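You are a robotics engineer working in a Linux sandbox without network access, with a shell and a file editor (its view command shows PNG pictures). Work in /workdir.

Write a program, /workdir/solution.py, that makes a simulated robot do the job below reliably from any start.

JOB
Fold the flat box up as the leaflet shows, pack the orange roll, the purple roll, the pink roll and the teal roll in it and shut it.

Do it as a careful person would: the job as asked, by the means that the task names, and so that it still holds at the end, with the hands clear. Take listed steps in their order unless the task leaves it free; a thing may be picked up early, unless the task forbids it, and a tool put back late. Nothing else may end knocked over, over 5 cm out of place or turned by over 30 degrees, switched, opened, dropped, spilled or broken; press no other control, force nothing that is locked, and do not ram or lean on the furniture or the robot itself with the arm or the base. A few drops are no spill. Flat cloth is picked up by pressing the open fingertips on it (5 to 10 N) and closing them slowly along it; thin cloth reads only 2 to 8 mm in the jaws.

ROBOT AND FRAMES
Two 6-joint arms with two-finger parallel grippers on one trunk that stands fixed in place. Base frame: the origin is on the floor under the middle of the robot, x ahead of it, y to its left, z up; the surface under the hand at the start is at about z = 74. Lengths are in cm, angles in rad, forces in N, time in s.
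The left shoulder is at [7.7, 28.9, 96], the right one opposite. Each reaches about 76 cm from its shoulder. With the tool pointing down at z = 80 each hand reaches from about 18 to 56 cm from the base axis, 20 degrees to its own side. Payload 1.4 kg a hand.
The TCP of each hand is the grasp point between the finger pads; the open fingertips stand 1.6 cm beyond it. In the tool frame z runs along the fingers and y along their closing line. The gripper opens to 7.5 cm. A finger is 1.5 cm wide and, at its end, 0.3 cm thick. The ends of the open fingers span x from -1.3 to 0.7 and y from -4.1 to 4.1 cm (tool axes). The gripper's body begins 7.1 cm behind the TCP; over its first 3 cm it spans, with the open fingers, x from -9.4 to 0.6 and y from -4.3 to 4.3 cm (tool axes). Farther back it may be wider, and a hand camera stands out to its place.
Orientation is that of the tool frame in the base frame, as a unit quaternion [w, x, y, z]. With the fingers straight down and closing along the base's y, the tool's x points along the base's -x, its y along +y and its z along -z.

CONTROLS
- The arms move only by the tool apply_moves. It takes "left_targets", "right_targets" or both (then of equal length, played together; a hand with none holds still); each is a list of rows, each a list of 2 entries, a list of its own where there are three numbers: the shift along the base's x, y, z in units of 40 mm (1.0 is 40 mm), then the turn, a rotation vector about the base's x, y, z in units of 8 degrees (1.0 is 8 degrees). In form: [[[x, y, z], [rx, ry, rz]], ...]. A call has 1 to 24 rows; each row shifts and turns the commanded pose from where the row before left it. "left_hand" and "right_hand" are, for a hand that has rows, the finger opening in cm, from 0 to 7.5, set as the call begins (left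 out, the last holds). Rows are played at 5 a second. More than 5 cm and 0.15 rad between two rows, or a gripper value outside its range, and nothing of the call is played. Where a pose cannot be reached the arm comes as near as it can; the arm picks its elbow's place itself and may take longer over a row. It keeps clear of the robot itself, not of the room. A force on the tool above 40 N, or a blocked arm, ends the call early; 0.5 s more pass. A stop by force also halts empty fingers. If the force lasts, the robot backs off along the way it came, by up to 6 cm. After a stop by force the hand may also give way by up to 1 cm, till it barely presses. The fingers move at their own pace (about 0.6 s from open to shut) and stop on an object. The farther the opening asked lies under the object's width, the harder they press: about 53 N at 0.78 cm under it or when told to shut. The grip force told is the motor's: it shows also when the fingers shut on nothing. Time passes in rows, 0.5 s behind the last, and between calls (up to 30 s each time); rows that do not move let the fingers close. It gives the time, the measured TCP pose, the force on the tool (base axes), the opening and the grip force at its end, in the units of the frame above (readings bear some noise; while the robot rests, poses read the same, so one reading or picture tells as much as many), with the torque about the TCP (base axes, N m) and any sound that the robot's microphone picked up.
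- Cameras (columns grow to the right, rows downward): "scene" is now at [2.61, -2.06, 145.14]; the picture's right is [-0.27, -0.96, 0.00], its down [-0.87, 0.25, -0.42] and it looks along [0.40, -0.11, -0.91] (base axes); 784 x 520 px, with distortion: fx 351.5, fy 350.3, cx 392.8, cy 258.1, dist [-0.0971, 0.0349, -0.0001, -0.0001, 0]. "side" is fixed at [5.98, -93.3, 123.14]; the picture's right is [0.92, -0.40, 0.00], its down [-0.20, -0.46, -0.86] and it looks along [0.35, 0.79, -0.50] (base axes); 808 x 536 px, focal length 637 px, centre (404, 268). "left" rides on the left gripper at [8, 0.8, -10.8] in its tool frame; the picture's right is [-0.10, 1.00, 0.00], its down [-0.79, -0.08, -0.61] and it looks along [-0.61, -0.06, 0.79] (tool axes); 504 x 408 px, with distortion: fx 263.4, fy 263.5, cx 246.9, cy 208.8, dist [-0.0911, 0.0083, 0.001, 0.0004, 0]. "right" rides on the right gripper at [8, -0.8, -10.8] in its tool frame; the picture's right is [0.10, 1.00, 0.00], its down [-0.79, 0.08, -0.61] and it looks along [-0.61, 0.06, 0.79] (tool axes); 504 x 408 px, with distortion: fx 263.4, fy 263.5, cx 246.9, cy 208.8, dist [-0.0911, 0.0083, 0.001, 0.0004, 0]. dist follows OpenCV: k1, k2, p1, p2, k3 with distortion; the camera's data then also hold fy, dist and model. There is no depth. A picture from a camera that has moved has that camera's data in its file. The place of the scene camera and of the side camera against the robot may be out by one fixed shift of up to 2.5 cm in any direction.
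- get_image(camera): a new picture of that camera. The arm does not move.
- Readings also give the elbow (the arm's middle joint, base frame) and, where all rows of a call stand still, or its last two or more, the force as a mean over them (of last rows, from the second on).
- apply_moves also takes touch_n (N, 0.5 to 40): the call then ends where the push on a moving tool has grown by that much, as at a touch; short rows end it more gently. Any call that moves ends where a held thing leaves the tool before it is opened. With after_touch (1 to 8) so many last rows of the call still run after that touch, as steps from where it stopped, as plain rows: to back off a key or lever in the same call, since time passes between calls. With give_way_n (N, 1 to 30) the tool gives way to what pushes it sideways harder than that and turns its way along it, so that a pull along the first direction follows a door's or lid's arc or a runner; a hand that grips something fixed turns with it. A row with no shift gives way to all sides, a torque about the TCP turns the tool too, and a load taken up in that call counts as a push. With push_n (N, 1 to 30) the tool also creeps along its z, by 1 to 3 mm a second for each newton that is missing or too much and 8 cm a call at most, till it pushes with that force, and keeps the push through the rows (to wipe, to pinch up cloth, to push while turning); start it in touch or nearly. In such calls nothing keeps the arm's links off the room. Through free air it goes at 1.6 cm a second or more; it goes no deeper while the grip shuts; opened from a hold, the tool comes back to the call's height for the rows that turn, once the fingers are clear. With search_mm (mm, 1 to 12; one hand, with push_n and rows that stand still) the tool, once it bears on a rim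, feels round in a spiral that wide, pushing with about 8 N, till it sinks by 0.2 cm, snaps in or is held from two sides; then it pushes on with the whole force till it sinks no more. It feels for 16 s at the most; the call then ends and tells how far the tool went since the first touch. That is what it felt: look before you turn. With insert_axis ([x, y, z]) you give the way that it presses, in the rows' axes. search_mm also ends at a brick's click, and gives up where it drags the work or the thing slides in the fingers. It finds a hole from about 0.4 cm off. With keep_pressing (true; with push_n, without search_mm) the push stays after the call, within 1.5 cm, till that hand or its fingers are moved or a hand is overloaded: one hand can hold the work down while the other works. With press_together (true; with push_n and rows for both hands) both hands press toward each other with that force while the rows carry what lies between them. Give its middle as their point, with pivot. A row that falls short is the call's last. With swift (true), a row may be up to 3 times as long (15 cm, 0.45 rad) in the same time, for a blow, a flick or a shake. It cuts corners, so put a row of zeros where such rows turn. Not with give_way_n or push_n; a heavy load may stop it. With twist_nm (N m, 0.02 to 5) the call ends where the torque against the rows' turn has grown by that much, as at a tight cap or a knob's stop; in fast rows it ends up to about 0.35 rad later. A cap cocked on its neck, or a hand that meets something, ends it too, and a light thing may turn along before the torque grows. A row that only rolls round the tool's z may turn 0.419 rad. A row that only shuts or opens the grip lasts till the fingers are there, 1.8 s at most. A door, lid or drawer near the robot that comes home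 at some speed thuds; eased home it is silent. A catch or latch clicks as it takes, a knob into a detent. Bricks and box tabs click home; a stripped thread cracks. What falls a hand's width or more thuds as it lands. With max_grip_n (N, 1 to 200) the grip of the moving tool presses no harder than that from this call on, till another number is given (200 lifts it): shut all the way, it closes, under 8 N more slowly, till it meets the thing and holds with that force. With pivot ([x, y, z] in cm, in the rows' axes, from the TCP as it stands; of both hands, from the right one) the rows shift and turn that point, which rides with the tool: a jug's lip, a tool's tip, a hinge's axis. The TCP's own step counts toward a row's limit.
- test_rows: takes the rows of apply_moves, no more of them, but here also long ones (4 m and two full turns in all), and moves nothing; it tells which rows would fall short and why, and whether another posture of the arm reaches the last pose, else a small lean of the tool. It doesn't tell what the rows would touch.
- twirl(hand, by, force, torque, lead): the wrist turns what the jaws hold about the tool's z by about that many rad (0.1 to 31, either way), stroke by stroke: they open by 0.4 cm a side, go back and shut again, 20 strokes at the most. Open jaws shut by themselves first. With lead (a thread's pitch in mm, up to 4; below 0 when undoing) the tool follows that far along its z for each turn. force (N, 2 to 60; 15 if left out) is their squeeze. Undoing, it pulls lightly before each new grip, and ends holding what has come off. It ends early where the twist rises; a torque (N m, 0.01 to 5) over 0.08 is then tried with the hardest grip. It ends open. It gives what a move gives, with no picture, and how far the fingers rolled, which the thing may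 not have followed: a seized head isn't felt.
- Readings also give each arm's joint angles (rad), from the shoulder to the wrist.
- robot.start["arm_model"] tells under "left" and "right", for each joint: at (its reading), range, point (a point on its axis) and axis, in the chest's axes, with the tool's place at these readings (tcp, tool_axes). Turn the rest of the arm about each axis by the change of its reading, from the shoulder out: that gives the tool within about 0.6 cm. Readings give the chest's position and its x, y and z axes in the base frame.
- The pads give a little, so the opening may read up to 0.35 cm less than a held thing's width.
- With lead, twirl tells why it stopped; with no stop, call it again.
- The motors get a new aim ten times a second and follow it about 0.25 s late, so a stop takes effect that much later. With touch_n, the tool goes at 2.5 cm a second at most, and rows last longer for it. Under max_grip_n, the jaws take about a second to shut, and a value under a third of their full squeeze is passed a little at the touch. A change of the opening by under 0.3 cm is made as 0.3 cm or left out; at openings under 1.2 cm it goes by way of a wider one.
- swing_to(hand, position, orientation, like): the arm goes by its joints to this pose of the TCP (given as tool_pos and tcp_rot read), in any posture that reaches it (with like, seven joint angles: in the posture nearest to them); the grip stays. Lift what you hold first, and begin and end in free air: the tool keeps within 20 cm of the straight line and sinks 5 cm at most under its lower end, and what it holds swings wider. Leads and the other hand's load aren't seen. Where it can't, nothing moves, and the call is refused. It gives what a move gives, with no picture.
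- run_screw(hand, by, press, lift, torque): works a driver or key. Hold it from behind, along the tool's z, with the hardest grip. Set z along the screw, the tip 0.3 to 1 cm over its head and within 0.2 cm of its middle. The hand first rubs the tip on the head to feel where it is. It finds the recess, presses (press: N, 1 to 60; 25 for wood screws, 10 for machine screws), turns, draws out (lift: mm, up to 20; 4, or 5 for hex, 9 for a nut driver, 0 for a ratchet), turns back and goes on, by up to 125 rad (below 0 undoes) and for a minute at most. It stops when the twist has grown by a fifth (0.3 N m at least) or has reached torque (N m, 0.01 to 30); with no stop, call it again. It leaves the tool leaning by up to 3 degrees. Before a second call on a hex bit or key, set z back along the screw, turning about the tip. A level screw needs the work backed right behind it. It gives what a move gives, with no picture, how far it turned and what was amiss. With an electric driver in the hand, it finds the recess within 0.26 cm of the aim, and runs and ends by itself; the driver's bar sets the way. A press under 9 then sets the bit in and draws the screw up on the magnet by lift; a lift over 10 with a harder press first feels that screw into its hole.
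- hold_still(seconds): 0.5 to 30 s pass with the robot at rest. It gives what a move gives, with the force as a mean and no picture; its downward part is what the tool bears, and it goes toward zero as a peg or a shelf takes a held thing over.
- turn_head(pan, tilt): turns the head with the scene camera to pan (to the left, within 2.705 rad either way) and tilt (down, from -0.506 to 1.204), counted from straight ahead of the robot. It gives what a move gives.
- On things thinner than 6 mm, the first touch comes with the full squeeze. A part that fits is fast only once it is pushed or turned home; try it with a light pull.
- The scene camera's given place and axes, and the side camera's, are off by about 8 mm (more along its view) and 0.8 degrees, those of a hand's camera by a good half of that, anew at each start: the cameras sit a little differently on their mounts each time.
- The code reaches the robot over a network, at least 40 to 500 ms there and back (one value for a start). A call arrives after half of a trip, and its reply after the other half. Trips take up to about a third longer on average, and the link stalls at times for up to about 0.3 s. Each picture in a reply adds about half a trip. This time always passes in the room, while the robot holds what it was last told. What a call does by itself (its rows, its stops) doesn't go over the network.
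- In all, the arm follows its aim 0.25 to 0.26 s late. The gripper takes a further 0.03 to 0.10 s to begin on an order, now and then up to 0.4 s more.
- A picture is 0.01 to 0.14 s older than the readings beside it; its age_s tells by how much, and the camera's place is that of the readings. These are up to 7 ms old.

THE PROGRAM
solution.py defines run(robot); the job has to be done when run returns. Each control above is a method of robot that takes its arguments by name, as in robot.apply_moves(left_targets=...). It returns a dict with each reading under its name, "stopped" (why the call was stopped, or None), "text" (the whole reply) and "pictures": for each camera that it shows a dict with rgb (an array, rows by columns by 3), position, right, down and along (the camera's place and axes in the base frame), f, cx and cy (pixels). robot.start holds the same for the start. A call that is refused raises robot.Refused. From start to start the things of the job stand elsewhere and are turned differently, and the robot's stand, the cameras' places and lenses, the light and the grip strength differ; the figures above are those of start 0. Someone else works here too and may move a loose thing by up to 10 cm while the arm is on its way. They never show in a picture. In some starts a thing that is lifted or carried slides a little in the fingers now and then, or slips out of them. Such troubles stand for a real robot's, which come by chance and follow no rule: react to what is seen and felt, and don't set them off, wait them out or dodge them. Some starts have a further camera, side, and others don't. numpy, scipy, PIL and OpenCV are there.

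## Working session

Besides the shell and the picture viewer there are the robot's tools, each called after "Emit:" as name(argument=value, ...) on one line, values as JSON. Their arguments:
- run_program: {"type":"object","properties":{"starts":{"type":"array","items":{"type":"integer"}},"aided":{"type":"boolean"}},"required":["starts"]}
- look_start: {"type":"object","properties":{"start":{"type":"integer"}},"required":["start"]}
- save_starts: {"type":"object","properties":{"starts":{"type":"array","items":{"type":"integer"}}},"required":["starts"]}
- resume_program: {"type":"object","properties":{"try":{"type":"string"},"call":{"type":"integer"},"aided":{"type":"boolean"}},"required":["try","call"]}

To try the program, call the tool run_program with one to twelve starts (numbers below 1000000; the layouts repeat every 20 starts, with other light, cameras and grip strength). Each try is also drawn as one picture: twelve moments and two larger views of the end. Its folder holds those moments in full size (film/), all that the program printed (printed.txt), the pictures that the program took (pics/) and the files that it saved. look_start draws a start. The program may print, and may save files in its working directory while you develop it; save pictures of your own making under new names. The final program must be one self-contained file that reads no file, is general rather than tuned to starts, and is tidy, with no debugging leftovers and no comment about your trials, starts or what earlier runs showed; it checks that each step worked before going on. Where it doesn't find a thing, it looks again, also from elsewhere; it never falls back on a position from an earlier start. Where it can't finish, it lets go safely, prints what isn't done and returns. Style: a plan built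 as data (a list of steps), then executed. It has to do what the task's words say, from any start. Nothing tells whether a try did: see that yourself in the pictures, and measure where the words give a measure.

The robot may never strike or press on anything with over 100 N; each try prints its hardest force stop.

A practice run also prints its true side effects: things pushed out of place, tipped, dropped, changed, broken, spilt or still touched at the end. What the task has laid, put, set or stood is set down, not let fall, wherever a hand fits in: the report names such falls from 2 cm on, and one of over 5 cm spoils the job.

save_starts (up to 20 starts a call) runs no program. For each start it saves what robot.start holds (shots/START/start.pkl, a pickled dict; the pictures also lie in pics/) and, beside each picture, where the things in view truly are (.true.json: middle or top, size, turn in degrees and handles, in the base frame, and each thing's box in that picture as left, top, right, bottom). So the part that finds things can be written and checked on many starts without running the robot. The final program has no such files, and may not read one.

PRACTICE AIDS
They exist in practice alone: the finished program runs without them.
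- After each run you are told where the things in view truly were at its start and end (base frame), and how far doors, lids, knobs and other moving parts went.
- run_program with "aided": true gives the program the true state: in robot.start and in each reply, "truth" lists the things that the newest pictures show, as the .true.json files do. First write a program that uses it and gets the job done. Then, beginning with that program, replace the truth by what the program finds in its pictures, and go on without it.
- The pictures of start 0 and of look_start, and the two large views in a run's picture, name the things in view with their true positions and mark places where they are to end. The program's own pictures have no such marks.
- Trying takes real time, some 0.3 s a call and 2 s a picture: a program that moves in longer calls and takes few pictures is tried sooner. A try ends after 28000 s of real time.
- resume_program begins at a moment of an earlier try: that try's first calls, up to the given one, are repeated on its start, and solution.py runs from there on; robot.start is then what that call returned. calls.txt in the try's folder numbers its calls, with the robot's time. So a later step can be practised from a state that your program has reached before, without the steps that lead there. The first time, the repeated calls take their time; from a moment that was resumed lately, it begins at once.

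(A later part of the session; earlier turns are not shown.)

```bash
cd /workdir && cat src/c_robot.py
```

```text
# ---------------------------------------------------------------- moving the arms

STIFFNESS = vec(8000, 8000, 8000, 1000, 1000, 1000)        # of the motors, N cm / rad
FLEX = vec(2, 2, 3, 10, 10, 10) * 1e-5                     # of what the motors do not read, rad / N cm
STICTION = vec(.005, -.003, .016, .0115, .014, .012)       # how far friction lets a joint trail, rad
STICTION_BY_REACH = vec(0, .00065, 0, 0, 0, 0)             # more of it for each cm that the wrist is out
MOST_GIVE, MOST_LEAD = .42, 12                              # an arm that trails by much more counts as blocked, rad and cm
SAG = vec(0, .0025, .005, 0, 0, 0)
PLATFORM = vec(-40, -42, 79), vec(16.6, 42, 86)             # corners of the plate that carries the arms
LEFTMOST = 48                                              # the arms keep to the right of this
TRAY_REACH, TRAY_TOP = 6.4, TABLE + 1.2                    # how far the tray may reach round each roll on it
SURE_TABLE = 25                                            # the table's edge may be hidden; it is nearer than this
NEAREST = 28                                               # the box's middle is kept at least so far from the robot
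PARKED = {"left": vec(.2, -.3, .4, .9, 0, 0), "right": vec(-1, -.3, .4, .9, 0, 0)}
ERRORS = {"left": slice(3, 9), "right": slice(9, 15), "scene": slice(15, 21)}


class Stopped(Failed):
    """The robot ended a move early."""


def wrench(force, lever=(0, 0, 0)):
    """A force that acts at lever from the TCP."""
    return np.r_[force, np.cross(lever, force)]


def block_distance(points, low, high):
    return np.linalg.norm(np.maximum(np.maximum(low - points, points - high), 0), axis=-1)


def cylinder_distance(points, middle, radius, top):
    out = np.linalg.norm(points[..., :2] - middle, axis=-1) - radius
    return np.hypot(np.maximum(out, 0), np.maximum(points[..., 2] - top, 0))


def leaflet_distance(points, foot, facing):
    offsets = points - foot
    beyond = [offsets @ (cos(30) * facing + sin(30) * UP), np.abs(offsets @ np.cross(UP, facing)) - 23, offsets[..., 2] - 32]
    return np.linalg.norm(np.maximum(beyond, 0), axis=0)


class Arm(Linkage):
    """One arm. Its true joints are the read ones plus an offset that the hand camera measures."""

    def __init__(self, name, start):
        points = np.array(start["arm_model"][name]["point"]) @ np.array(start["chest axes"]) + start["chest position"]
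        super().__init__(vec(*points[0, :2], points[1, 2]))
        self.name = name
        self.offset = np.zeros(6)
        self.mounts = []
        self.unsure = False
        self.read(start)
        self.accept()
        (p, R), view = self.reading, View(start["pictures"][name])
        self.camera = R.T @ (view.eye - p), R.T @ view.R
        self.first_view = view

    def read(self, reply):
        w, *xyz = reply[self.name + "_tcp_rot"]
        self.reading = vec(*reply[self.name + "_tool_pos"]), Rotation.from_quat([*xyz, w]).as_matrix()
        self.felt = vec(*reply[self.name + "_force"], *np.multiply(reply[self.name + "_torque"], 100))
        self.opening = reply[self.name + "_opening"]
        self.squeeze = reply[self.name + "_finger_force"]

    def accept(self):
        """Take the measured pose as the commanded one, as the robot does after a stop."""
        self.told = self.reading
        self.aim = self.joints(*self.reading)
        self.slack, self.trim, self.load = np.zeros((3, 6))

    @property
    def q(self):
        q = self.joints(*self.reading) + self.offset
        torque = self.jacobian(q).T @ self.felt
        friction = 1.15 * self.stiction(q) * STIFFNESS
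        return q + FLEX * (torque - np.clip(torque, -friction, friction))

    @property
    def now(self):
        return self.pose(self.q)

    @property
    def goal(self):
        return self.aim + self.offset

    def lens(self, pose):
        """The hand camera as it would be with the open hand at a pose."""
        lens = copy.copy(self.first_view)
        lens.eye, lens.R = pose[0] + pose[1] @ self.camera[0], pose[1] @ self.camera[1]
        lens.cover(*(part[:-4] for part in self.balls(self.joints(*pose), WIDE)))
        return lens

    def pinches(self):
        return .08 < self.opening < .9

    def stiction(self, q):
        return STICTION + STICTION_BY_REACH * max(np.linalg.norm((self.frames(q)[0][4] - self.base)[:2]), 8)

    def margin(self, q, spare=STRETCHED):
        """How far joints are from their limits; negative where they cannot be reached."""
        q = q - self.offset
        return np.minimum(q - LOWEST - spare, HIGHEST - q).min(-1)

    def raised(self, q, by):
        """Joints that have the hand higher up, its fingers swung outward where the reach asks for it."""
        p, R = self.pose(q)
        options = [self.joints(p + UP * by, turn(np.cross(p - self.base, UP) / 45, lean) @ R) for lean in (0, 6, 15, 30, 50)]
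        return next((o for o in options if self.margin(o) > .02), q)

    def give(self, q, load):
        """How far the joints yield to a load that the hand exerts."""
        places, axes, p, _ = self.frames(q)
        return (np.cross(axes, p[..., None, :] - places) @ load[:3] + axes @ load[3:]) * (1 / STIFFNESS + FLEX)

    def lead(self, q, load):
        """How far the hand has to be sent beyond its place to exert a load."""
        return np.linalg.norm(self.jacobian(q)[:3] @ self.give(q, load))

    def command(self, q, load):
        """The pose to command so that the arm, for all its friction, gets to joints q and exerts load there."""
        aim = q - self.offset
        self.slack = np.clip(self.slack + 400 * (aim - self.aim), -1, 1)
        self.aim, self.load = aim, load
        lead = self.give(q, load) + self.slack * self.stiction(q)
        lead /= max(1, np.abs(lead).max() / MOST_GIVE, np.linalg.norm(self.jacobian(q)[:3] @ lead) / MOST_LEAD)
        ahead = aim + lead - SAG + self.trim
        self.told = self.pose(np.clip(ahead, LOWEST + .004, HIGHEST - .004))
        return self.told


class Robot:
    """The two arms, and what is known of the things round them."""

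    def __init__(self, api):
        self.api = api
        self.arms = {name: Arm(name, api.start) for name in HANDS}
        self.box = None
        self.brink = SURE_TABLE
        self.leaflet = None
        self.bracing = None
        self.carrying = None
        self.rolls = {}
        self.tray = []
        self.packed = set()
        self.clicks = 0
        self.wary = 0       # further room to the robot itself, once its own guard has stepped in
        self.scene_error = np.zeros(6)
        self.doubt = np.diag(np.r_[np.zeros(15), 1.5, 1.5, 1.5, .012, .012, .012] ** 2)
        for name, arm in self.arms.items():
            J = arm.jacobian(arm.q)[:3]
            self.doubt[ERRORS[name], ERRORS[name]] = np.linalg.inv(np.diag(np.radians([1.5, 3, 3, 4, 2.5, 2.5]) ** -2) + J.T @ J)

    def take(self, reply):
        for arm in self.arms.values():
            arm.read(reply)
        self.clicks += str(reply.get("heard")).count("click")
        return reply

    def play(self, paths, grips=None, loads=None, squeeze=None, wait=0, again=2):
        """Play joint paths, one row a point. A hand's load grows to the given one over the first rows."""
        count = max(map(len, paths.values())) + wait
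        poses = {}
        for name, path in paths.items():
            arm = self.arms[name]
            if arm.margin(np.array(path), 0).min() < -.05:
                raise Failed(f"the {name} arm cannot reach there")
        for name, path in paths.items():
            arm = self.arms[name]
            before, after = arm.load, (loads or {}).get(name, np.zeros(6))
            shares = np.minimum(1, np.arange(1, count + 1) / min(4, count))[:, None]
            ramp = after if np.ndim(after) == 2 else before + (after - before) * shares
            poses[name] = [arm.told] + [arm.command(path[min(i, len(path) - 1)], ramp[min(i, len(ramp) - 1)])
                                        for i in range(count)]
        rows = {name: [] for name in paths}
        for i in range(count):
            steps = {name: (p[i + 1][0] - p[i][0], rotation_vector(p[i + 1][1] @ p[i][1].T)) for name, p in poses.items()}
            parts = 1 + int(max(max(np.linalg.norm(a) / 4.5, np.linalg.norm(b) / .14) for a, b in steps.values()))
            for name, (a, b) in steps.items():
                rows[name] += [[list(a / 4 / parts), list(np.degrees(b) / 8 / parts)]] * parts
        options = {name + "_hand": float(np.clip(width, 0, 7.5)) for name, width in (grips or {}).items()}
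        if squeeze:
            options["max_grip_n"] = squeeze
        beyond = max(np.linalg.norm(arm.told[0] - arm.pose(arm.aim)[0]) for arm in map(self.arms.get, paths))
        size = 24 if beyond < 7.5 else 2
        for i in range(0, max(map(len, rows.values())), size):
            reply = self.take(self.api.apply_moves(**{n + "_targets": r[i:i + size] for n, r in rows.items()}, **options))
            options = {}
            stop = reply["stopped"] or next((line for line in reply["text"].splitlines() if "commanded pose is now" in line), None)
            trouble = stop or next((f"{k}: {v}" for k, v in reply.items() if "out of reach" in k), None)
            if trouble:
                break
        else:
            return reply
        jolt = "force on the tool" in trouble and all(np.linalg.norm(self.arms[name].felt[:3]) < 12 for name in paths)
        self.recover(trouble, bool(stop), paths)
        if not again or not (jolt or "left the tool" in trouble):
            raise Stopped(trouble)
        rest = {name: path[np.abs(np.array(path) - self.arms[name].q).sum(1).argmin():] for name, path in paths.items()}
        return self.play(rest, grips, loads, squeeze, wait, again - 1)

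    def recover(self, trouble, both, paths):
        """Take up the commands again after a stop, and with them the press of a hand that held the box."""
        holder = self.bracing if both and self.bracing and self.bracing.name not in paths else None
        hold = holder and (holder.goal, holder.load)
        self.wary += .6 * ("would meet" in trouble)
        for name, arm in self.arms.items():
            if both or name in paths or name in trouble:
                arm.accept()
                arm.unsure |= "reach" in trouble
        for share in (.5, 1) if holder else ():
            self.play({holder.name: [hold[0]]}, loads={holder.name: share * hold[1]}, wait=2)

    def move(self, arm, *poses, step=1.5, swing=5, grip=None, load=None, **options):
        """Move one hand through poses on straight lines, by step cm or swing degrees a row at most."""
        path, last = [], arm.pose(arm.goal)
        for pose in poses or [last]:
            angle = np.degrees(np.linalg.norm(rotation_vector(pose[1] @ last[1].T)))
            count = max(1, int(np.ceil(max(np.linalg.norm(pose[0] - last[0]) / step, angle / swing))))
            path += [arm.joints(*between(last, pose, (i + 1) / count)) for i in range(count)]
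            last = pose
        return self.play({arm.name: path}, None if grip is None else {arm.name: grip},
                         None if load is None else {arm.name: load}, **options)

    def settle(self, arm, within=.12, tries=4, most=.03):
        """Trim the command until the hand is where it was sent."""
        for _ in range(tries):
            error = arm.goal - arm.q
            effects = arm.jacobian(arm.q, arm.now[0] + TIP * arm.now[1][:, 2]) * error * vec(1, 1, 1, 8, 8, 8)[:, None]
            if np.linalg.norm(effects.sum(1)) < within:
                return
            wrong = np.linalg.norm(effects, axis=0) > within / 2
            arm.trim = np.clip(arm.trim + error * (wrong & (arm.slack * np.sign(error) > .9)), -most, most)
            arm.slack = np.where(wrong, np.sign(error), arm.slack)
            self.move(arm, load=arm.load, wait=1)

    def land(self, arm, pose, gap=.6):
        """Lower the hand in short steps until it touches; how much higher than pose it does."""
        self.move(arm, lifted(pose, gap), step=.5, wait=1)
        for height in np.arange(gap, -2.5, -.3):
            p, R = arm.now
            above = (p - pose[0] + TIP * (R - pose[1])[:, 2])[2]
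            if arm.felt[2] > 5.5 or above > height + .85:
                return above
            self.move(arm, lifted(pose, height - .3), wait=1)
        raise Failed("the fingers found nothing to stand on")

    def lower(self, arm, pose, heights):
        """Bring the hand down over a pose, and at each of these heights take out what it has strayed."""
        stray = np.zeros(3)
        for height in heights:
            p, R = lifted(pose, height)
            self.move(arm, (p - stray, R), step=.6, wait=1)
            stray = np.clip(stray + .7 * (arm.now[0] - p + TIP * (arm.now[1] - R)[:, 2]), -1, 1) * vec(1, 1, .6)

    def rise(self, arm, by=5):
        """Lift the hand. Shut fingers open a little, since card that they have been pressed on may cling to them."""
        path = [arm.raised(arm.goal, height) for height in np.linspace(0, by, int(by) + 1)[1:]]
        self.play({arm.name: path}, {arm.name: 1.3} if arm.opening < .08 else None)

    def other(self, arm):
        return self.arms["left" if arm.name == "right" else "right"]

    def clearance(self, arm, q, opening, box=None, touching=(), other=True, press=0, graze=1):
        """How far the arm stays from everything at joints q. The fingers may be on the panels named in touching."""
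        centres, radii = arm.balls(q, opening)
        soft = centres[..., 2:] - TABLE
        if box or self.box:
            soft = np.concatenate([soft, (box or self.box).distances(centres)], -1)
        if touching:
            soft[..., :2 * len(FINGER_BALLS), :] += np.where(np.isin(["base"] + NAMES, ["base", *touching]), np.inf, graze)
        soft = soft.min(-1)
        as_told = arm.balls(q - arm.offset + arm.give(q, wrench(-1.2 * press * UP)), opening)[0]
        gaps = [soft, np.minimum(block_distance(centres, *PLATFORM), block_distance(as_told, *PLATFORM)) - .7 - self.wary]
        own = np.linalg.norm(centres[..., None, :] - centres[..., None, UPPER_BALLS, :], axis=-1).min(-1) - 6.5
        own[..., UPPER_BALLS.start:UPPER_BALLS.stop + 7] = np.inf
        gaps += [own, LEFTMOST - centres[..., 1]]
        if self.leaflet:
            gaps.append(leaflet_distance(centres, *self.leaflet))
        if "rolls" not in touching:
            gaps += [cylinder_distance(centres, place, TRAY_REACH - .8, TRAY_TOP) for place in self.tray]
        for place in self.rolls.values():
            gaps.append(cylinder_distance(centres, place, ROLL_RADIUS + .8 * ("rolls" not in touching), ROLL_FLOOR + ROLL_HEIGHT))
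            gaps[-1][..., :2 * len(FINGER_BALLS)] += np.inf if "rolls" in touching else 0
        if other is not False:
            partner = self.other(arm)
            joints, width = (partner.goal[None], partner.opening) if other is True else (other, WIDE)
            places, sizes = partner.balls(joints, width)
            places, sizes = places.reshape(-1, 3), np.tile(sizes, len(places))
            squares = (centres ** 2).sum(-1)[..., None] + (places ** 2).sum(-1) - 2 * centres @ places.T
            gaps.append((np.sqrt(np.maximum(squares, 0)) - sizes).min(-1) - 2.7 - self.wary)
        return (np.min(gaps, 0) - radii).min(-1)

    def travel(self, arm, pose, grip=None):
        """Go to a pose through free air, round whatever is in the way."""
        start, end = arm.goal, arm.joints(*pose)
        if arm.margin(end, 0) < -.03:
            raise Failed(f"the {arm.name} arm cannot reach there")
        width = max(arm.opening, grip or 0)

        def line(*stops):
            return np.concatenate([np.linspace(a, b, 2 + int(np.abs((b - a) * vec(55, 45, 40, 30, 28, 22)).max() / 2.5))[1:]
                                   for a, b in zip(stops, stops[1:])])

        raised = arm.raised
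        ends = self.clearance(arm, np.array([start, end]), width)
        routes = [()] + [(raised(start, a), raised(end, b)) for a, b in ((4, 4), (9, 9), (3, 14), (14, 3), (18, 18))]
        random = np.random.default_rng(0)
        for _ in range(150):
            via = np.clip(raised((start + end) / 2, 8) + random.normal(0, .4, 6), LOWEST + .1, HIGHEST - .1)
            routes.append((raised(start, random.uniform(0, 14)), via, raised(end, random.uniform(0, 14))))
        best = -np.inf, None
        for route in routes:
            path = line(start, *route, end)
            steps = np.arange(1, len(path) + 1)
            wanted = np.minimum(2.5, np.minimum(ends[0] - .2 + .2 * steps, ends[1] - .4 + .2 * steps[::-1]))
            spare = (self.clearance(arm, path, width) - wanted).min()
            best = max(best, (spare, path), key=lambda pair: pair[0])
            if spare >= 0:
                break
        if best[0] < -1.5:
            raise Failed(f"no free way for the {arm.name} hand")
        arm.trim = np.zeros(6)
        self.play({arm.name: best[1]}, None if grip is None else {arm.name: grip}, wait=2)
        if arm.unsure or np.linalg.norm(arm.now[0] - arm.pose(arm.goal)[0]) > 1.9:
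            *xyz, w = Rotation.from_matrix(arm.told[1]).as_quat()
            self.take(self.api.swing_to(hand=arm.name, position=list(arm.told[0]), orientation=[w, *xyz]))
            arm.unsure = False

    def park(self, arm):
        self.travel(arm, arm.pose(PARKED[arm.name]), WIDE)

    def make_way(self, arm, poses):
        """Park the other hand if it is near any of these poses and holds no card."""
        partner = self.other(arm)
        q = arm.joints(np.array([p for p, _ in poses]), np.array([R for _, R in poses]))
        centres = [each.balls(joints, WIDE)[0].reshape(-1, 3) for each, joints in ((arm, q), (partner, partner.goal))]
        if np.linalg.norm(centres[0][:, None] - centres[1], axis=-1).min() < 18 and not partner.pinches():
            self.park(partner)

    # ------------------------------------------------------------ looking

    def view(self, camera):
        """A new picture. A hand camera's pose is corrected by all that is known of its arm."""
        view = View(self.api.get_image(camera=camera)["pictures"][camera])
        if camera in self.arms:
            arm = self.arms[camera]
            place, axes = arm.camera
            arm.reading = placed(view.eye, view.R @ axes.T, place)
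            if len(arm.mounts) < 5 and (arm.opening > 5 or not arm.mounts):
                arm.mounts.append(mount_shift(view, arm.reading, arm.opening))
            p, R = arm.now
            view.eye, view.R = p + R @ (place + np.median(arm.mounts, 0)), R @ axes
        else:
            view = view.shifted(self.scene_error)
        balls = [[part[:-4 if name == camera else None] for part in arm.balls(arm.q, arm.opening)]
                 for name, arm in self.arms.items()]
        view.cover(np.vstack([b[0] for b in balls]), np.concatenate([b[1] for b in balls]) + .1)
        view.sort_pixels()
        return view

    def look(self, camera, ranges=None, slid=.6, guesses=None, view=None):
        """Measure the box with a camera, and with it that camera's own errors. Returns the view, placed against the box.

        ranges gives for each crease in doubt the span that its angle may lie in, slid is how far the box may have moved,
        and guesses are boxes to choose from.
        """
        view, ranges, arm = view or self.view(camera), ranges or {}, self.arms.get(camera)
        tries = []
        for box in guesses or [self.box]:
            link = np.zeros((6, 21))
            link[:, :3] = -np.array([[*X, 0, 0, 0], [*Y, 0, 0, 0], np.radians([*np.cross(UP, view.eye - box.origin), *UP])]).T
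            link[:, ERRORS[camera]] = arm.jacobian(arm.q, view.eye) if arm else np.eye(6)
            loose = {name: 3.0 for name in NAMES[1:] if arm and box.angles[name] and name not in ranges}
            for far in (slid, 2.5 + slid):
                doubt = self.doubt + np.diag(np.r_[far, far, 3 * far, np.zeros(18)] ** 2)
                prior = link @ doubt @ link.T + np.diag(vec(.15, .15, .15, .007, .007, .007) ** 2)
                fit = best_fit(view, box, prior, loose, ranges)
                tries.append((fit.score - 8 * (far > slid), box, link, fit, doubt, prior))
                if fit.agree > .8 * fit.count:
                    break
        _, box, link, fit, doubt, prior = max(tries, key=lambda each: each[0])
        looked(self, camera, fit, tries)
        if not fit.good:
            raise Failed("the box is not seen where it should be")
        gain = doubt @ link.T @ np.linalg.inv(prior)
        change = gain @ fit.change
        self.doubt = doubt - gain @ (prior - fit.spread) @ gain.T
        for name, each in self.arms.items():
            each.offset = each.offset + change[ERRORS[name]]
        self.scene_error = self.scene_error + change[ERRORS["scene"]]
        self.box = Box(box.place + change[:3], {**box.angles, **{name: fit.box.angles[name] for name in ranges}})
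        fit.view.eye, fit.view.R = carried((fit.view.eye, fit.view.R), box, self.box, "base")
        return fit.view
```

```bash
cd /workdir && cat src/b_vision.py src/f_twist.py
```

```text
# ---------------------------------------------------------------- pictures

COARSE = 3
TINTS = {"orange": (23, 9, .56), "purple": (268, 20, .28), "pink": (340, 16, .22), "teal": (184, 18, .3),
         "card": (31, 14, .24)}     # hue, its leeway and the least saturation


def colours(view):
    """Hue, saturation and brightness, with the colour cast taken out."""
    rgb = cv2.GaussianBlur(view.rgb.astype(np.float32), (0, 0), .7) / 255
    hsv = cv2.cvtColor(rgb, cv2.COLOR_RGB2HSV)
    grey = np.r_[rgb[(hsv[..., 1] < .25) & (hsv[..., 2] > .25)], np.ones((1, 3), np.float32)]
    return cv2.cvtColor(rgb / np.median(grey / grey.mean(1, keepdims=True), 0), cv2.COLOR_RGB2HSV)


def tinted(hsv, name):
    hue, leeway, least = TINTS[name]
    return (np.abs((hsv[..., 0] - hue + 180) % 360 - 180) < leeway) & (hsv[..., 1] > least) & (hsv[..., 2] > .1)


def sample(image, pixels):
    """The image's values at pixels, which have two leading axes."""
    pixels = np.asarray(pixels, np.float32)
    return cv2.remap(image, pixels[..., 0], pixels[..., 1], cv2.INTER_LINEAR, borderMode=cv2.BORDER_REPLICATE)


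class View:
    """A picture with its camera. Balls stand for the arms in it."""

    def __init__(self, picture):
        self.rgb = np.asarray(picture["rgb"])
        self.eye = np.array(picture["position"], float)
        self.R = Rotation.from_matrix(np.array([picture[k] for k in ("right", "down", "along")]).T).as_matrix()
        self.focal = vec(picture["f"], picture.get("fy", picture["f"]))
        self.centre = vec(picture["cx"], picture["cy"])
        self.lens = np.array(picture.get("dist", [0] * 5), float)
        self.size = np.array(self.rgb.shape[1::-1])
        self.balls = np.zeros((0, 3)), np.zeros(0)
        smooth = cv2.GaussianBlur(self.rgb.astype(np.float32), (0, 0), .7)
        self.brown, self.light = smooth[..., 0] - smooth[..., 2], smooth.mean(-1)

    def shifted(self, change):
        view = copy.copy(self)
        view.eye, view.R = self.eye + change[:3], cv2.Rodrigues(np.array(change[3:6]))[0] @ self.R
        return view

    def project(self, points):
        q = (points - self.eye) @ self.R
        u = q[..., :2] / np.maximum(q[..., 2:], 1e-3)
        u = u * np.minimum(1, 1.7 / (np.linalg.norm(u, axis=-1, keepdims=True) + 1e-9))
        r = (u * u).sum(-1, keepdims=True)
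        k1, k2, p1, p2, k3 = self.lens
        tilt = vec(p2, p1)
        return (u * (1 + r * (k1 + r * (k2 + r * k3)) + 2 * (u @ tilt)[..., None]) + r * tilt) * self.focal + self.centre

    def rays(self, pixels):
        K = np.array([[self.focal[0], 0, self.centre[0]], [0, self.focal[1], self.centre[1]], [0, 0, 1]])
        u = cv2.undistortPointsIter(np.array(pixels, float).reshape(-1, 1, 2), K, self.lens, None, None, (3, 30, 1e-7))
        return unit(np.c_[u[:, 0], np.ones(len(u))]) @ self.R.T

    def on_plane(self, pixels, z):
        rays = self.rays(pixels)
        return self.eye + rays * ((z - self.eye[2]) / rays[:, 2:])

    def cover(self, centres, radii):
        self.balls = (centres - self.eye) @ self.R, radii

    def sees(self, points, border=5):
        """Whether points are in the picture and not behind an arm."""
        pixels, (centres, radii) = self.project(points), self.balls
        along = unit(points - self.eye) @ self.R @ centres.T
        hidden = ((centres ** 2).sum(1) - along ** 2 < radii ** 2) & (along > 0)
        hidden &= along - radii < np.linalg.norm(points - self.eye, axis=1)[:, None]
        return (pixels > border).all(1) & (pixels < self.size - border - 1).all(1) & ~hidden.any(1)

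    def sort_pixels(self):
        """Coarse maps of where there is card (1) or plainly none (-1), and of where there are rolls."""
        hsv = colours(self)[::COARSE, ::COARSE]
        grid = np.stack(np.meshgrid(*(np.arange(0, count, COARSE) for count in self.size)), -1)
        shown = self.sees(self.eye + 200 * self.rays(grid)).reshape(grid.shape[:2]) & (hsv[..., 2] > .1)
        self.cell = 2 * (COARSE * (self.eye[2] - TABLE) / self.focal[0]) ** 2
        self.rolls = tinted(hsv, "purple") | tinted(hsv, "pink") | tinted(hsv, "teal")
        self.card = (2 * (tinted(hsv, "card") | tinted(hsv, "orange")) - 1) * (shown & ~self.rolls)


# The outline of a finger as its camera sees it: x, distance beyond the pad, z (tool axes).
FINGER_BACK = np.array([(.55, .07, 1.56), (.55, .28, 1.56), (.55, .75, -1.1), (.55, 2.34, -4.9)])
FINGER_PAD = np.array([(.3, .07, 1.8), (-.7, .07, 1.73), (-1.4, .07, 1.07), (-4.2, .07, -3.07)])


def mount_shift(view, pose, opening):
    """How far a hand camera sits off its told place (tool axes), found from the fingers' outline."""
    points, tangents = [], []
    for side in (-1, 1):
        for line, way in ((FINGER_BACK, 1), (FINGER_PAD, -1)):
            line = (line + [0, opening / 2, 0]) * [1, side, 1]
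            for a, b in zip(line, line[1:]):
                count = int(np.clip(np.linalg.norm(b - a) * 6, 2, 14))
                points += [a + (b - a) * (i + .5) / count for i in range(count)]
                tangents += [unit(b - a) * way * side] * count
    p, R = pose
    points, tangents = np.array(points) @ R.T + p, np.array(tangents) @ R.T
    normals = unit(view.project(points + .05 * tangents) - view.project(points))[:, ::-1] * [1, -1]
    light = np.log(view.light + 40)
    best = np.zeros(3)
    for step, count, width in ((.17, 10, 3), (.05, 4, 1.5), (.02, 3, 1.2)):
        shifts = best + np.stack(np.meshgrid(*[np.arange(-count, count + 1) * step] * 3), -1).reshape(-1, 3)
        pixels = view.project(points - (shifts @ R.T)[:, None])
        rise = sample(light, pixels + normals * width) - sample(light, pixels - normals * width)
        best = shifts[np.clip(rise, -.2, .4).mean(1).argmax()]
    steps = np.arange(-3, 3.1, .25)
    for _ in range(2):
        pixels = view.project(points - R @ best)
        rise = np.maximum(np.diff(sample(view.light, pixels[:, None] + normals[:, None] * steps[:, None])), 1e-3) ** 2
        offsets = (rise * (steps[1:] - .125)).sum(1) / rise.sum(1)
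        J = ((view.project(points - R @ best - .01 * R.T[:, None]) - pixels) * normals).sum(-1).T / .01
        weight = 1 / (1 + (offsets / .7) ** 2)
        best = best + np.linalg.solve((J.T * weight) @ J, (J.T * weight) @ offsets)
    return best


def card_edges(view, box, names=NAMES):
    """Points where the card's brown should end in the picture, the pixel ways out of it, and their panels."""
    pick = np.isin(EDGE_OWNERS, [NAMES.index(n) for n in names])
    owners = EDGE_OWNERS[pick]
    points = np.einsum("nij,nj->ni", box.turns[owners], EDGE_POINTS[pick]) + box.shifts[owners]
    tangents = np.einsum("nij,nj->ni", box.turns[owners], EDGE_TANGENTS[pick])
    seen = view.sees(points)
    points, tangents, owners = points[seen], tangents[seen], owners[seen]
    depth = np.linalg.norm(points - view.eye, axis=1)
    across = unit(np.cross(tangents, points - view.eye)) * (depth / view.focal[0])[:, None]
    kinds, depths = box.cast(view.eye, unit(np.concatenate([points + k * across for k in (-1.6, -.3, .3, 1.6)]) - view.eye))
    face, depths = (kinds == 2).reshape(4, -1), depths.reshape(4, -1)
    good = (face[0] == face[1]) & (face[2] == face[3]) & (face[1] != face[2]) & (depths[1:3].min(0) > depth - .5)
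    across *= np.where(face[0], 1, -1)[:, None]
    along = unit(view.project(points + .05 * tangents) - view.project(points))
    normals = along[:, ::-1] * [1, -1]
    normals *= np.sign(((view.project(points + across) - view.project(points)) * normals).sum(1))[:, None]
    return points[good], normals[good], owners[good]


def edge_rates(view, box, points, normals, owners, creases):
    """How many pixels edge points move outward with the camera's shift and turn, and with a degree of each crease."""
    motions = [-axis + 0 * points for axis in np.eye(3)] + [-np.cross(axis, points - view.eye) for axis in np.eye(3)]
    for name in creases:
        middle, axis = box.crease(name)
        moved = np.isin(owners, [NAMES.index(n) for n in family(name)])
        motions.append(np.cross(axis, points - middle) * moved[:, None] * np.radians(1))
    return ((view.project(points + 1e-4 * np.array(motions)) - view.project(points)) * normals).sum(-1).T / 1e-4


def brown_drop(view, pixels, normals, width=1.5):
    """How sharply the brown ends at pixels; about 0.3 at a clear edge."""
    inside, outside = pixels - normals * width, pixels + normals * width
    return (sample(view.brown, inside) - sample(view.brown, outside)) / (sample(view.light, inside) + 15)


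def edge_offsets(view, points, normals, reach):
    """How many pixels from each point the brown really ends, and whether it does."""
    steps = np.arange(-reach, reach + .1, .5)
    pixels = view.project(points)[:, None] + normals[:, None] * steps[:, None]
    drop = brown_drop(view, pixels, normals[:, None])
    best = (np.minimum(drop, .25) + .2 * drop - .08 * (steps / reach) ** 2).argmax(1)
    weight = np.exp(-.5 * ((steps - steps[best, None]) / 1.2) ** 2) * np.maximum(drop, 1e-3) ** 3
    return (weight * steps).sum(1) / weight.sum(1), drop[np.arange(len(best)), best] > .07


def edge_score(view, box, names, slack=1.5):
    """Evidence for these panels' being as the box has them: edges found count for it, missing ones against."""
    points, normals, _ = card_edges(view, box, names)
    if not len(points):
        return 0.0
    pixels = view.project(points)[:, None] + normals[:, None] * vec(-slack, 0, slack)[:, None]
    drop = (brown_drop(view, pixels, normals[:, None]) * [.8, 1, .8]).max(1)
    return float((np.clip(drop, 0, .2) / .2 - .3).sum())


def area_score(view, box):
    """Evidence for the box's outline: card inside it counts for it; anything else, and rolls where the lid is, against."""
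    mask = np.zeros(view.card.shape, np.uint8)
    for name in sorted(NAMES, key="lid".__eq__):
        cv2.fillPoly(mask, [np.int32(view.project(box.on(name, OUTLINES[name])) * 16 / COARSE)], 1 + (name == "lid"), shift=4)
    return view.cell * (view.card[mask > 0].sum() - 3 * view.rolls[mask > 1].sum())


class Fit:
    """A camera's pose against the box, and some creases, fitted to the card's edges.

    prior is the covariance of the camera's shift and turn; creases gives each free crease's spread.
    """

    def __init__(self, view, box, prior, creases, reaches, start=np.zeros(6), names=NAMES):
        view = view.shifted(start)
        known = np.diag(np.r_[np.zeros(6), [1 / spread ** 2 for spread in creases.values()]])
        known[:6, :6] = np.linalg.inv(prior)
        total, information, self.agree, self.count = np.r_[start, np.zeros(len(creases))], known, 0, 0
        for reach in reaches:
            points, normals, owners = card_edges(view, box, names)
            if len(points) < 8:
                break
            offsets, found = edge_offsets(view, points, normals, reach)
            J = edge_rates(view, box, points, normals, owners, creases)
            change = np.zeros(len(total))
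            for scale in np.geomspace(reach, max(.7, reach / 6), 6):
                weight = found / (1 + ((offsets - J @ change) / scale) ** 2) ** 2 / (2.5 * scale) ** 2
                information = (J.T * weight) @ J + known
                change = np.linalg.solve(information, (J.T * weight) @ offsets - known @ total)
            total += change
            view = view.shifted(change)
            box = box.folded({n: box.angles[n] + d for n, d in zip(creases, change[6:])})
            self.agree, self.count = int((found & (np.abs(offsets - J @ change) < 1.5)).sum()), len(points)
        self.view, self.box, self.change, self.spread = view, box, total[:6], np.linalg.inv(information)[:6, :6]
        self.score = edge_score(view, box, NAMES, 1) + area_score(view, box) - self.change @ known[:6, :6] @ self.change

    @property
    def good(self):
        return self.agree >= max(30, .5 * self.count)


def best_fit(view, box, prior, loose, ranges):
    """The best of several fits. loose gives the spread of creases that are about known, ranges the span of the rest."""
    pixels = view.focal[0] * np.sqrt(np.trace(prior[:3, :3]) / np.sum((view.eye - box.origin) ** 2) + np.trace(prior[3:, 3:]))
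    reaches = [r for r in (40, 30, 20, 14, 9) if r < 2 * pixels] + [6, 4, 3]
    unsure = {n for name in ranges for n in family(name)}
    starts = [np.zeros(6)]
    if pixels > 12:
        draws = np.random.default_rng(0).multivariate_normal(np.zeros(6), prior, 100)
        starts += sorted(draws, key=lambda draw: -area_score(view.shifted(draw), box))[:4 if pixels < 35 else 8]
    sure = [n for n in NAMES if n not in unsure]
    fits = [Fit(view, box, prior, loose, reaches, start, names) for start in starts for names in ([sure, NAMES] if ranges else [sure])]
    best = max(fits, key=lambda fit: fit.score)
    free = {**loose, **{name: 8.0 for name in ranges}}
    for name in list(ranges) * min(2, len(ranges)):
        seed, shapes = best, [best.box.folded({name: angle}) for angle in np.arange(ranges[name][0], ranges[name][1] + 1, 2.0)]
        scores = np.array([edge_score(seed.view, shape, family(name)) + area_score(seed.view, shape) for shape in shapes])
        peaks = [i for i in np.argsort(-scores) if scores[i] >= scores[max(0, i - 3):i + 4].max()]
        fits = [Fit(view, shapes[i], prior, free, (6, 4, 3), seed.change) for i in peaks[:4]]
        best = max(fits, key=lambda fit: fit.score)
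    return best


# ---------------------------------------------------------------- folding a raised panel, with the other hand holding the box

BRACING = [(tool(turn(UP, heading) @ X, roll, lean), np.hypot(roll, lean))
           for heading in range(0, 360, 30) for roll in (0, 15, -15, 30, -30, 45, -45) for lean in (0, 20, -20, -40)]


def pinched(box, name, point, way, flip, back=0):
    """The hand with its fingertips round a point of a panel, pointing along way (both as on the flat blank)."""
    R = box.turns[NAMES.index(name)] @ np.c_[np.cross(UP * flip, way), UP * flip, way]
    return placed(box.on(name, point), R, (0, 0, TIP + back))


def brace_pose(robot, arm, spots, partner, press=5, later=()):
    """A pose that presses the shut fingers on one of these spots; None if there is none.

    It keeps clear of the other arm at the joints partner, and also serves with the box as it is to be later.
    """
    if robot.bracing is arm and not later and robot.clearance(arm, arm.goal, 0, touching=NAMES, other=partner) > 0:
        return arm.pose(arm.goal)
    box = robot.box
    tips = [box.at((*spot, 2 * HALF)[:3]) for spot in spots]
    poses = [placed(tip, R) for tip in tips for R, _ in BRACING]
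    p, R = (np.array(part) for part in zip(*poses))
    q = np.array([arm.joints(*pose) for pose in [(p, R), (p + 5 * UP, R)] + [carried((p, R), box, each, "base") for each in later]])
    reach, upright = np.minimum(arm.margin(q).min(0) * 10 - .6, 2), np.tile([1.5 - slant / 50 for _, slant in BRACING], len(tips))
    reach[np.min([arm.pose(joints)[0][:, 0] for joints in q], 0) < robot.brink] = 0
    flat = [name for name, R, gap in zip(NAMES, box.turns, box.distances(tips[0])) if R[2, 2] > cos(15) or gap < 1.5]
    best = 0, None
    for i in np.argsort(-reach - upright):
        if reach[i] > 0 and reach[i] + upright[i] > best[0]:
            room = min(reach[i], robot.clearance(arm, q[:2, i], 0, None, flat, partner, press, -.5).min(),
                       *(robot.clearance(arm, joints, 0, each, flat, False, press, .3) for joints, each in zip(q[2:, i], later)))
            best = max(best, ((room > 0) * (room + upright[i]), poses[i]), key=lambda pair: pair[0])
    return best[1]


def brace(robot, arm, pose, press=5, slant=0):
    """Hold the box down with one hand."""
    if robot.bracing is arm and np.allclose(pose[0], arm.pose(arm.goal)[0]):
        return
    let_go(robot)
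    note("brace", arm.name, ((pose[0] + TIP * pose[1][:, 2] - robot.box.origin) @ robot.box.R).round(1), (pose[1][:, 2] @ robot.box.R).round(1))
    robot.make_way(arm, [pose, lifted(pose, 6)])
    robot.travel(arm, lifted(pose, 5), 0)
    pose = lifted(pose, robot.land(arm, pose))
    held = 0
    try:
        for force in np.r_[np.arange(7, press - 2, 7), press + vec(0, 3, 6, 9)]:
            robot.move(arm, pose, load=wrench((slant - UP) * force, TIP * pose[1][:, 2]), wait=2)
            held = force
            if force >= press and (arm.felt[2] > .75 * press or np.linalg.norm(arm.told[0] - pose[0]) > 7.8):
                break
    except Stopped:     # the arm gives no more in this posture
        for force in np.linspace(0, max(held - 1, 4), 3)[1:]:
            robot.move(arm, pose, load=wrench((slant - UP) * force, TIP * pose[1][:, 2]), wait=1)
    robot.bracing = arm


def let_go(robot):
    arm, robot.bracing = robot.bracing, None
    if arm:
        robot.move(arm, wait=4)
        robot.rise(arm)


def ear_grips(name):
    """Ways to pinch an ear near its end (point, way, flip), each with the angle at which the inner finger meets the side."""
    side, end = np.sign(PANELS[name][1])
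    out, depth = 4.05 if end > 0 else 3.65, 1.75
    for slant in (0, -12, 12, -25, -35):
        way = vec(-side * cos(slant), end * sin(slant), 0)
        for flip in (1, -1):
            edge_slant = slant + 45 * (np.cross(UP * flip, way)[1] * end > 0)
            room = out - .55 - depth * np.tan(np.radians(edge_slant))
            yield (vec(side * (12.07 - depth), end * (8.3 + out), 0), way, flip), min(180 - np.degrees(np.arctan2(.9, room)), 165)


def on_ear(box, name, grip, angle, back=None):
    """The hand that holds an ear at an angle; with back, it is astride the ear as that stands, so far above it."""
    pose = pinched(box.folded({PANELS[name][0]: 90, name: angle}), name, *grip)
    return pose if back is None else placed(box.on(name, grip[0]), pose[1], (0, 0, TIP + back))


def plan_ear(robot, name):
    box, wall, side = robot.box, PANELS[name][0], np.sign(PANELS[name][1][0])
    rest = box.angles[name]

    def span(arm, grip, most):
        angles = np.arange(most, rest - 1, -7.)[::-1]
        q = joints_of(arm, [on_ear(box, name, grip, a) for a in angles] + [on_ear(box, name, grip, a, 6) for a in angles[:5]])
        room = np.minimum(arm.margin(q) * 10 - .6, robot.clearance(arm, q, 3, None, [name, wall], False) - .5)
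        for first in np.flatnonzero(np.minimum(room[:5], room[len(angles):]) > 0)[:1]:
            angles = angles[first:first + np.argmax(np.r_[room[first:len(angles)], -1] < 0)]
            if springs_back_to(angles[-1]) > max(rest + 2, 70):
                yield angles[-1] - first - 4 * abs(grip[1][1]) - 3 * (robot.bracing is arm), arm, grip, angles

    spots = [(-6 * side, 15.5), (0, 15.5), (-6 * side, 11), (-5 * side, -5), (-5 * side, -18)]
    options = [option for arm in robot.arms.values() for grip, most in ear_grips(name) for option in span(arm, grip, most)]
    for _, arm, grip, angles in sorted(options, key=lambda option: -option[0])[:8]:
        poses = [on_ear(box, name, grip, angles[0], 6), lifted(on_ear(box, name, grip, 90), 4)]
        hold = brace_pose(robot, robot.other(arm), spots, joints_of(arm, poses + [on_ear(box, name, grip, a) for a in angles[::-3]]))
        if hold is not None:
            return (angles[-1] - 125) / (32 if "back" in name else 22), (arm, grip, angles, hold)
    return 0, None


def fold_ear(robot, name):
    """Pinch an ear from above and turn it until it nearly lies on its side wall; it springs back to about a right angle."""
    arm, grip, angles, hold = planned(robot, plan_ear, name)

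    def pose(angle, back=None):
        return on_ear(robot.box, name, grip, angle, back)

    note("ear", name, arm.name, *grip, angles[[0, -1]])
    brace(robot, robot.other(arm), hold)
    robot.travel(arm, pose(angles[0], 6), 5.5)
    robot.look(arm.name)
    robot.move(arm, pose(angles[0], 3), step=1, wait=1)
    robot.settle(arm, .25)
    robot.move(arm, pose(angles[0], 0), step=.7, wait=1)
    robot.move(arm, pose(angles[0]), step=.5, grip=0, squeeze=200, wait=4)
    if not arm.pinches():
        raise Failed(f"the fingers missed the {name}")
    axis, done = robot.box.folded({PANELS[name][0]: 90}).crease(name)[1], 1
    while done < len(angles) and arm.felt[3:] @ -axis < 25:
        stop = max(min(done + 7, len(angles) - 3), done + 1)
        robot.move(arm, *map(pose, angles[done:stop]), swing=8, load=np.r_[0, 0, 0, 4 * axis], wait=1)
        done = stop
    rest = max(robot.box.angles[name], springs_back_to(angles[done - 1]))
    robot.box = robot.box.folded({name: rest})
    robot.move(arm, *map(pose, np.linspace(angles[done - 1], rest, 11)), pose(rest, 0), swing=8, wait=1)
    robot.move(arm, grip=3, wait=3)
    robot.move(arm, pose(rest, 3.5), step=1.2)
```

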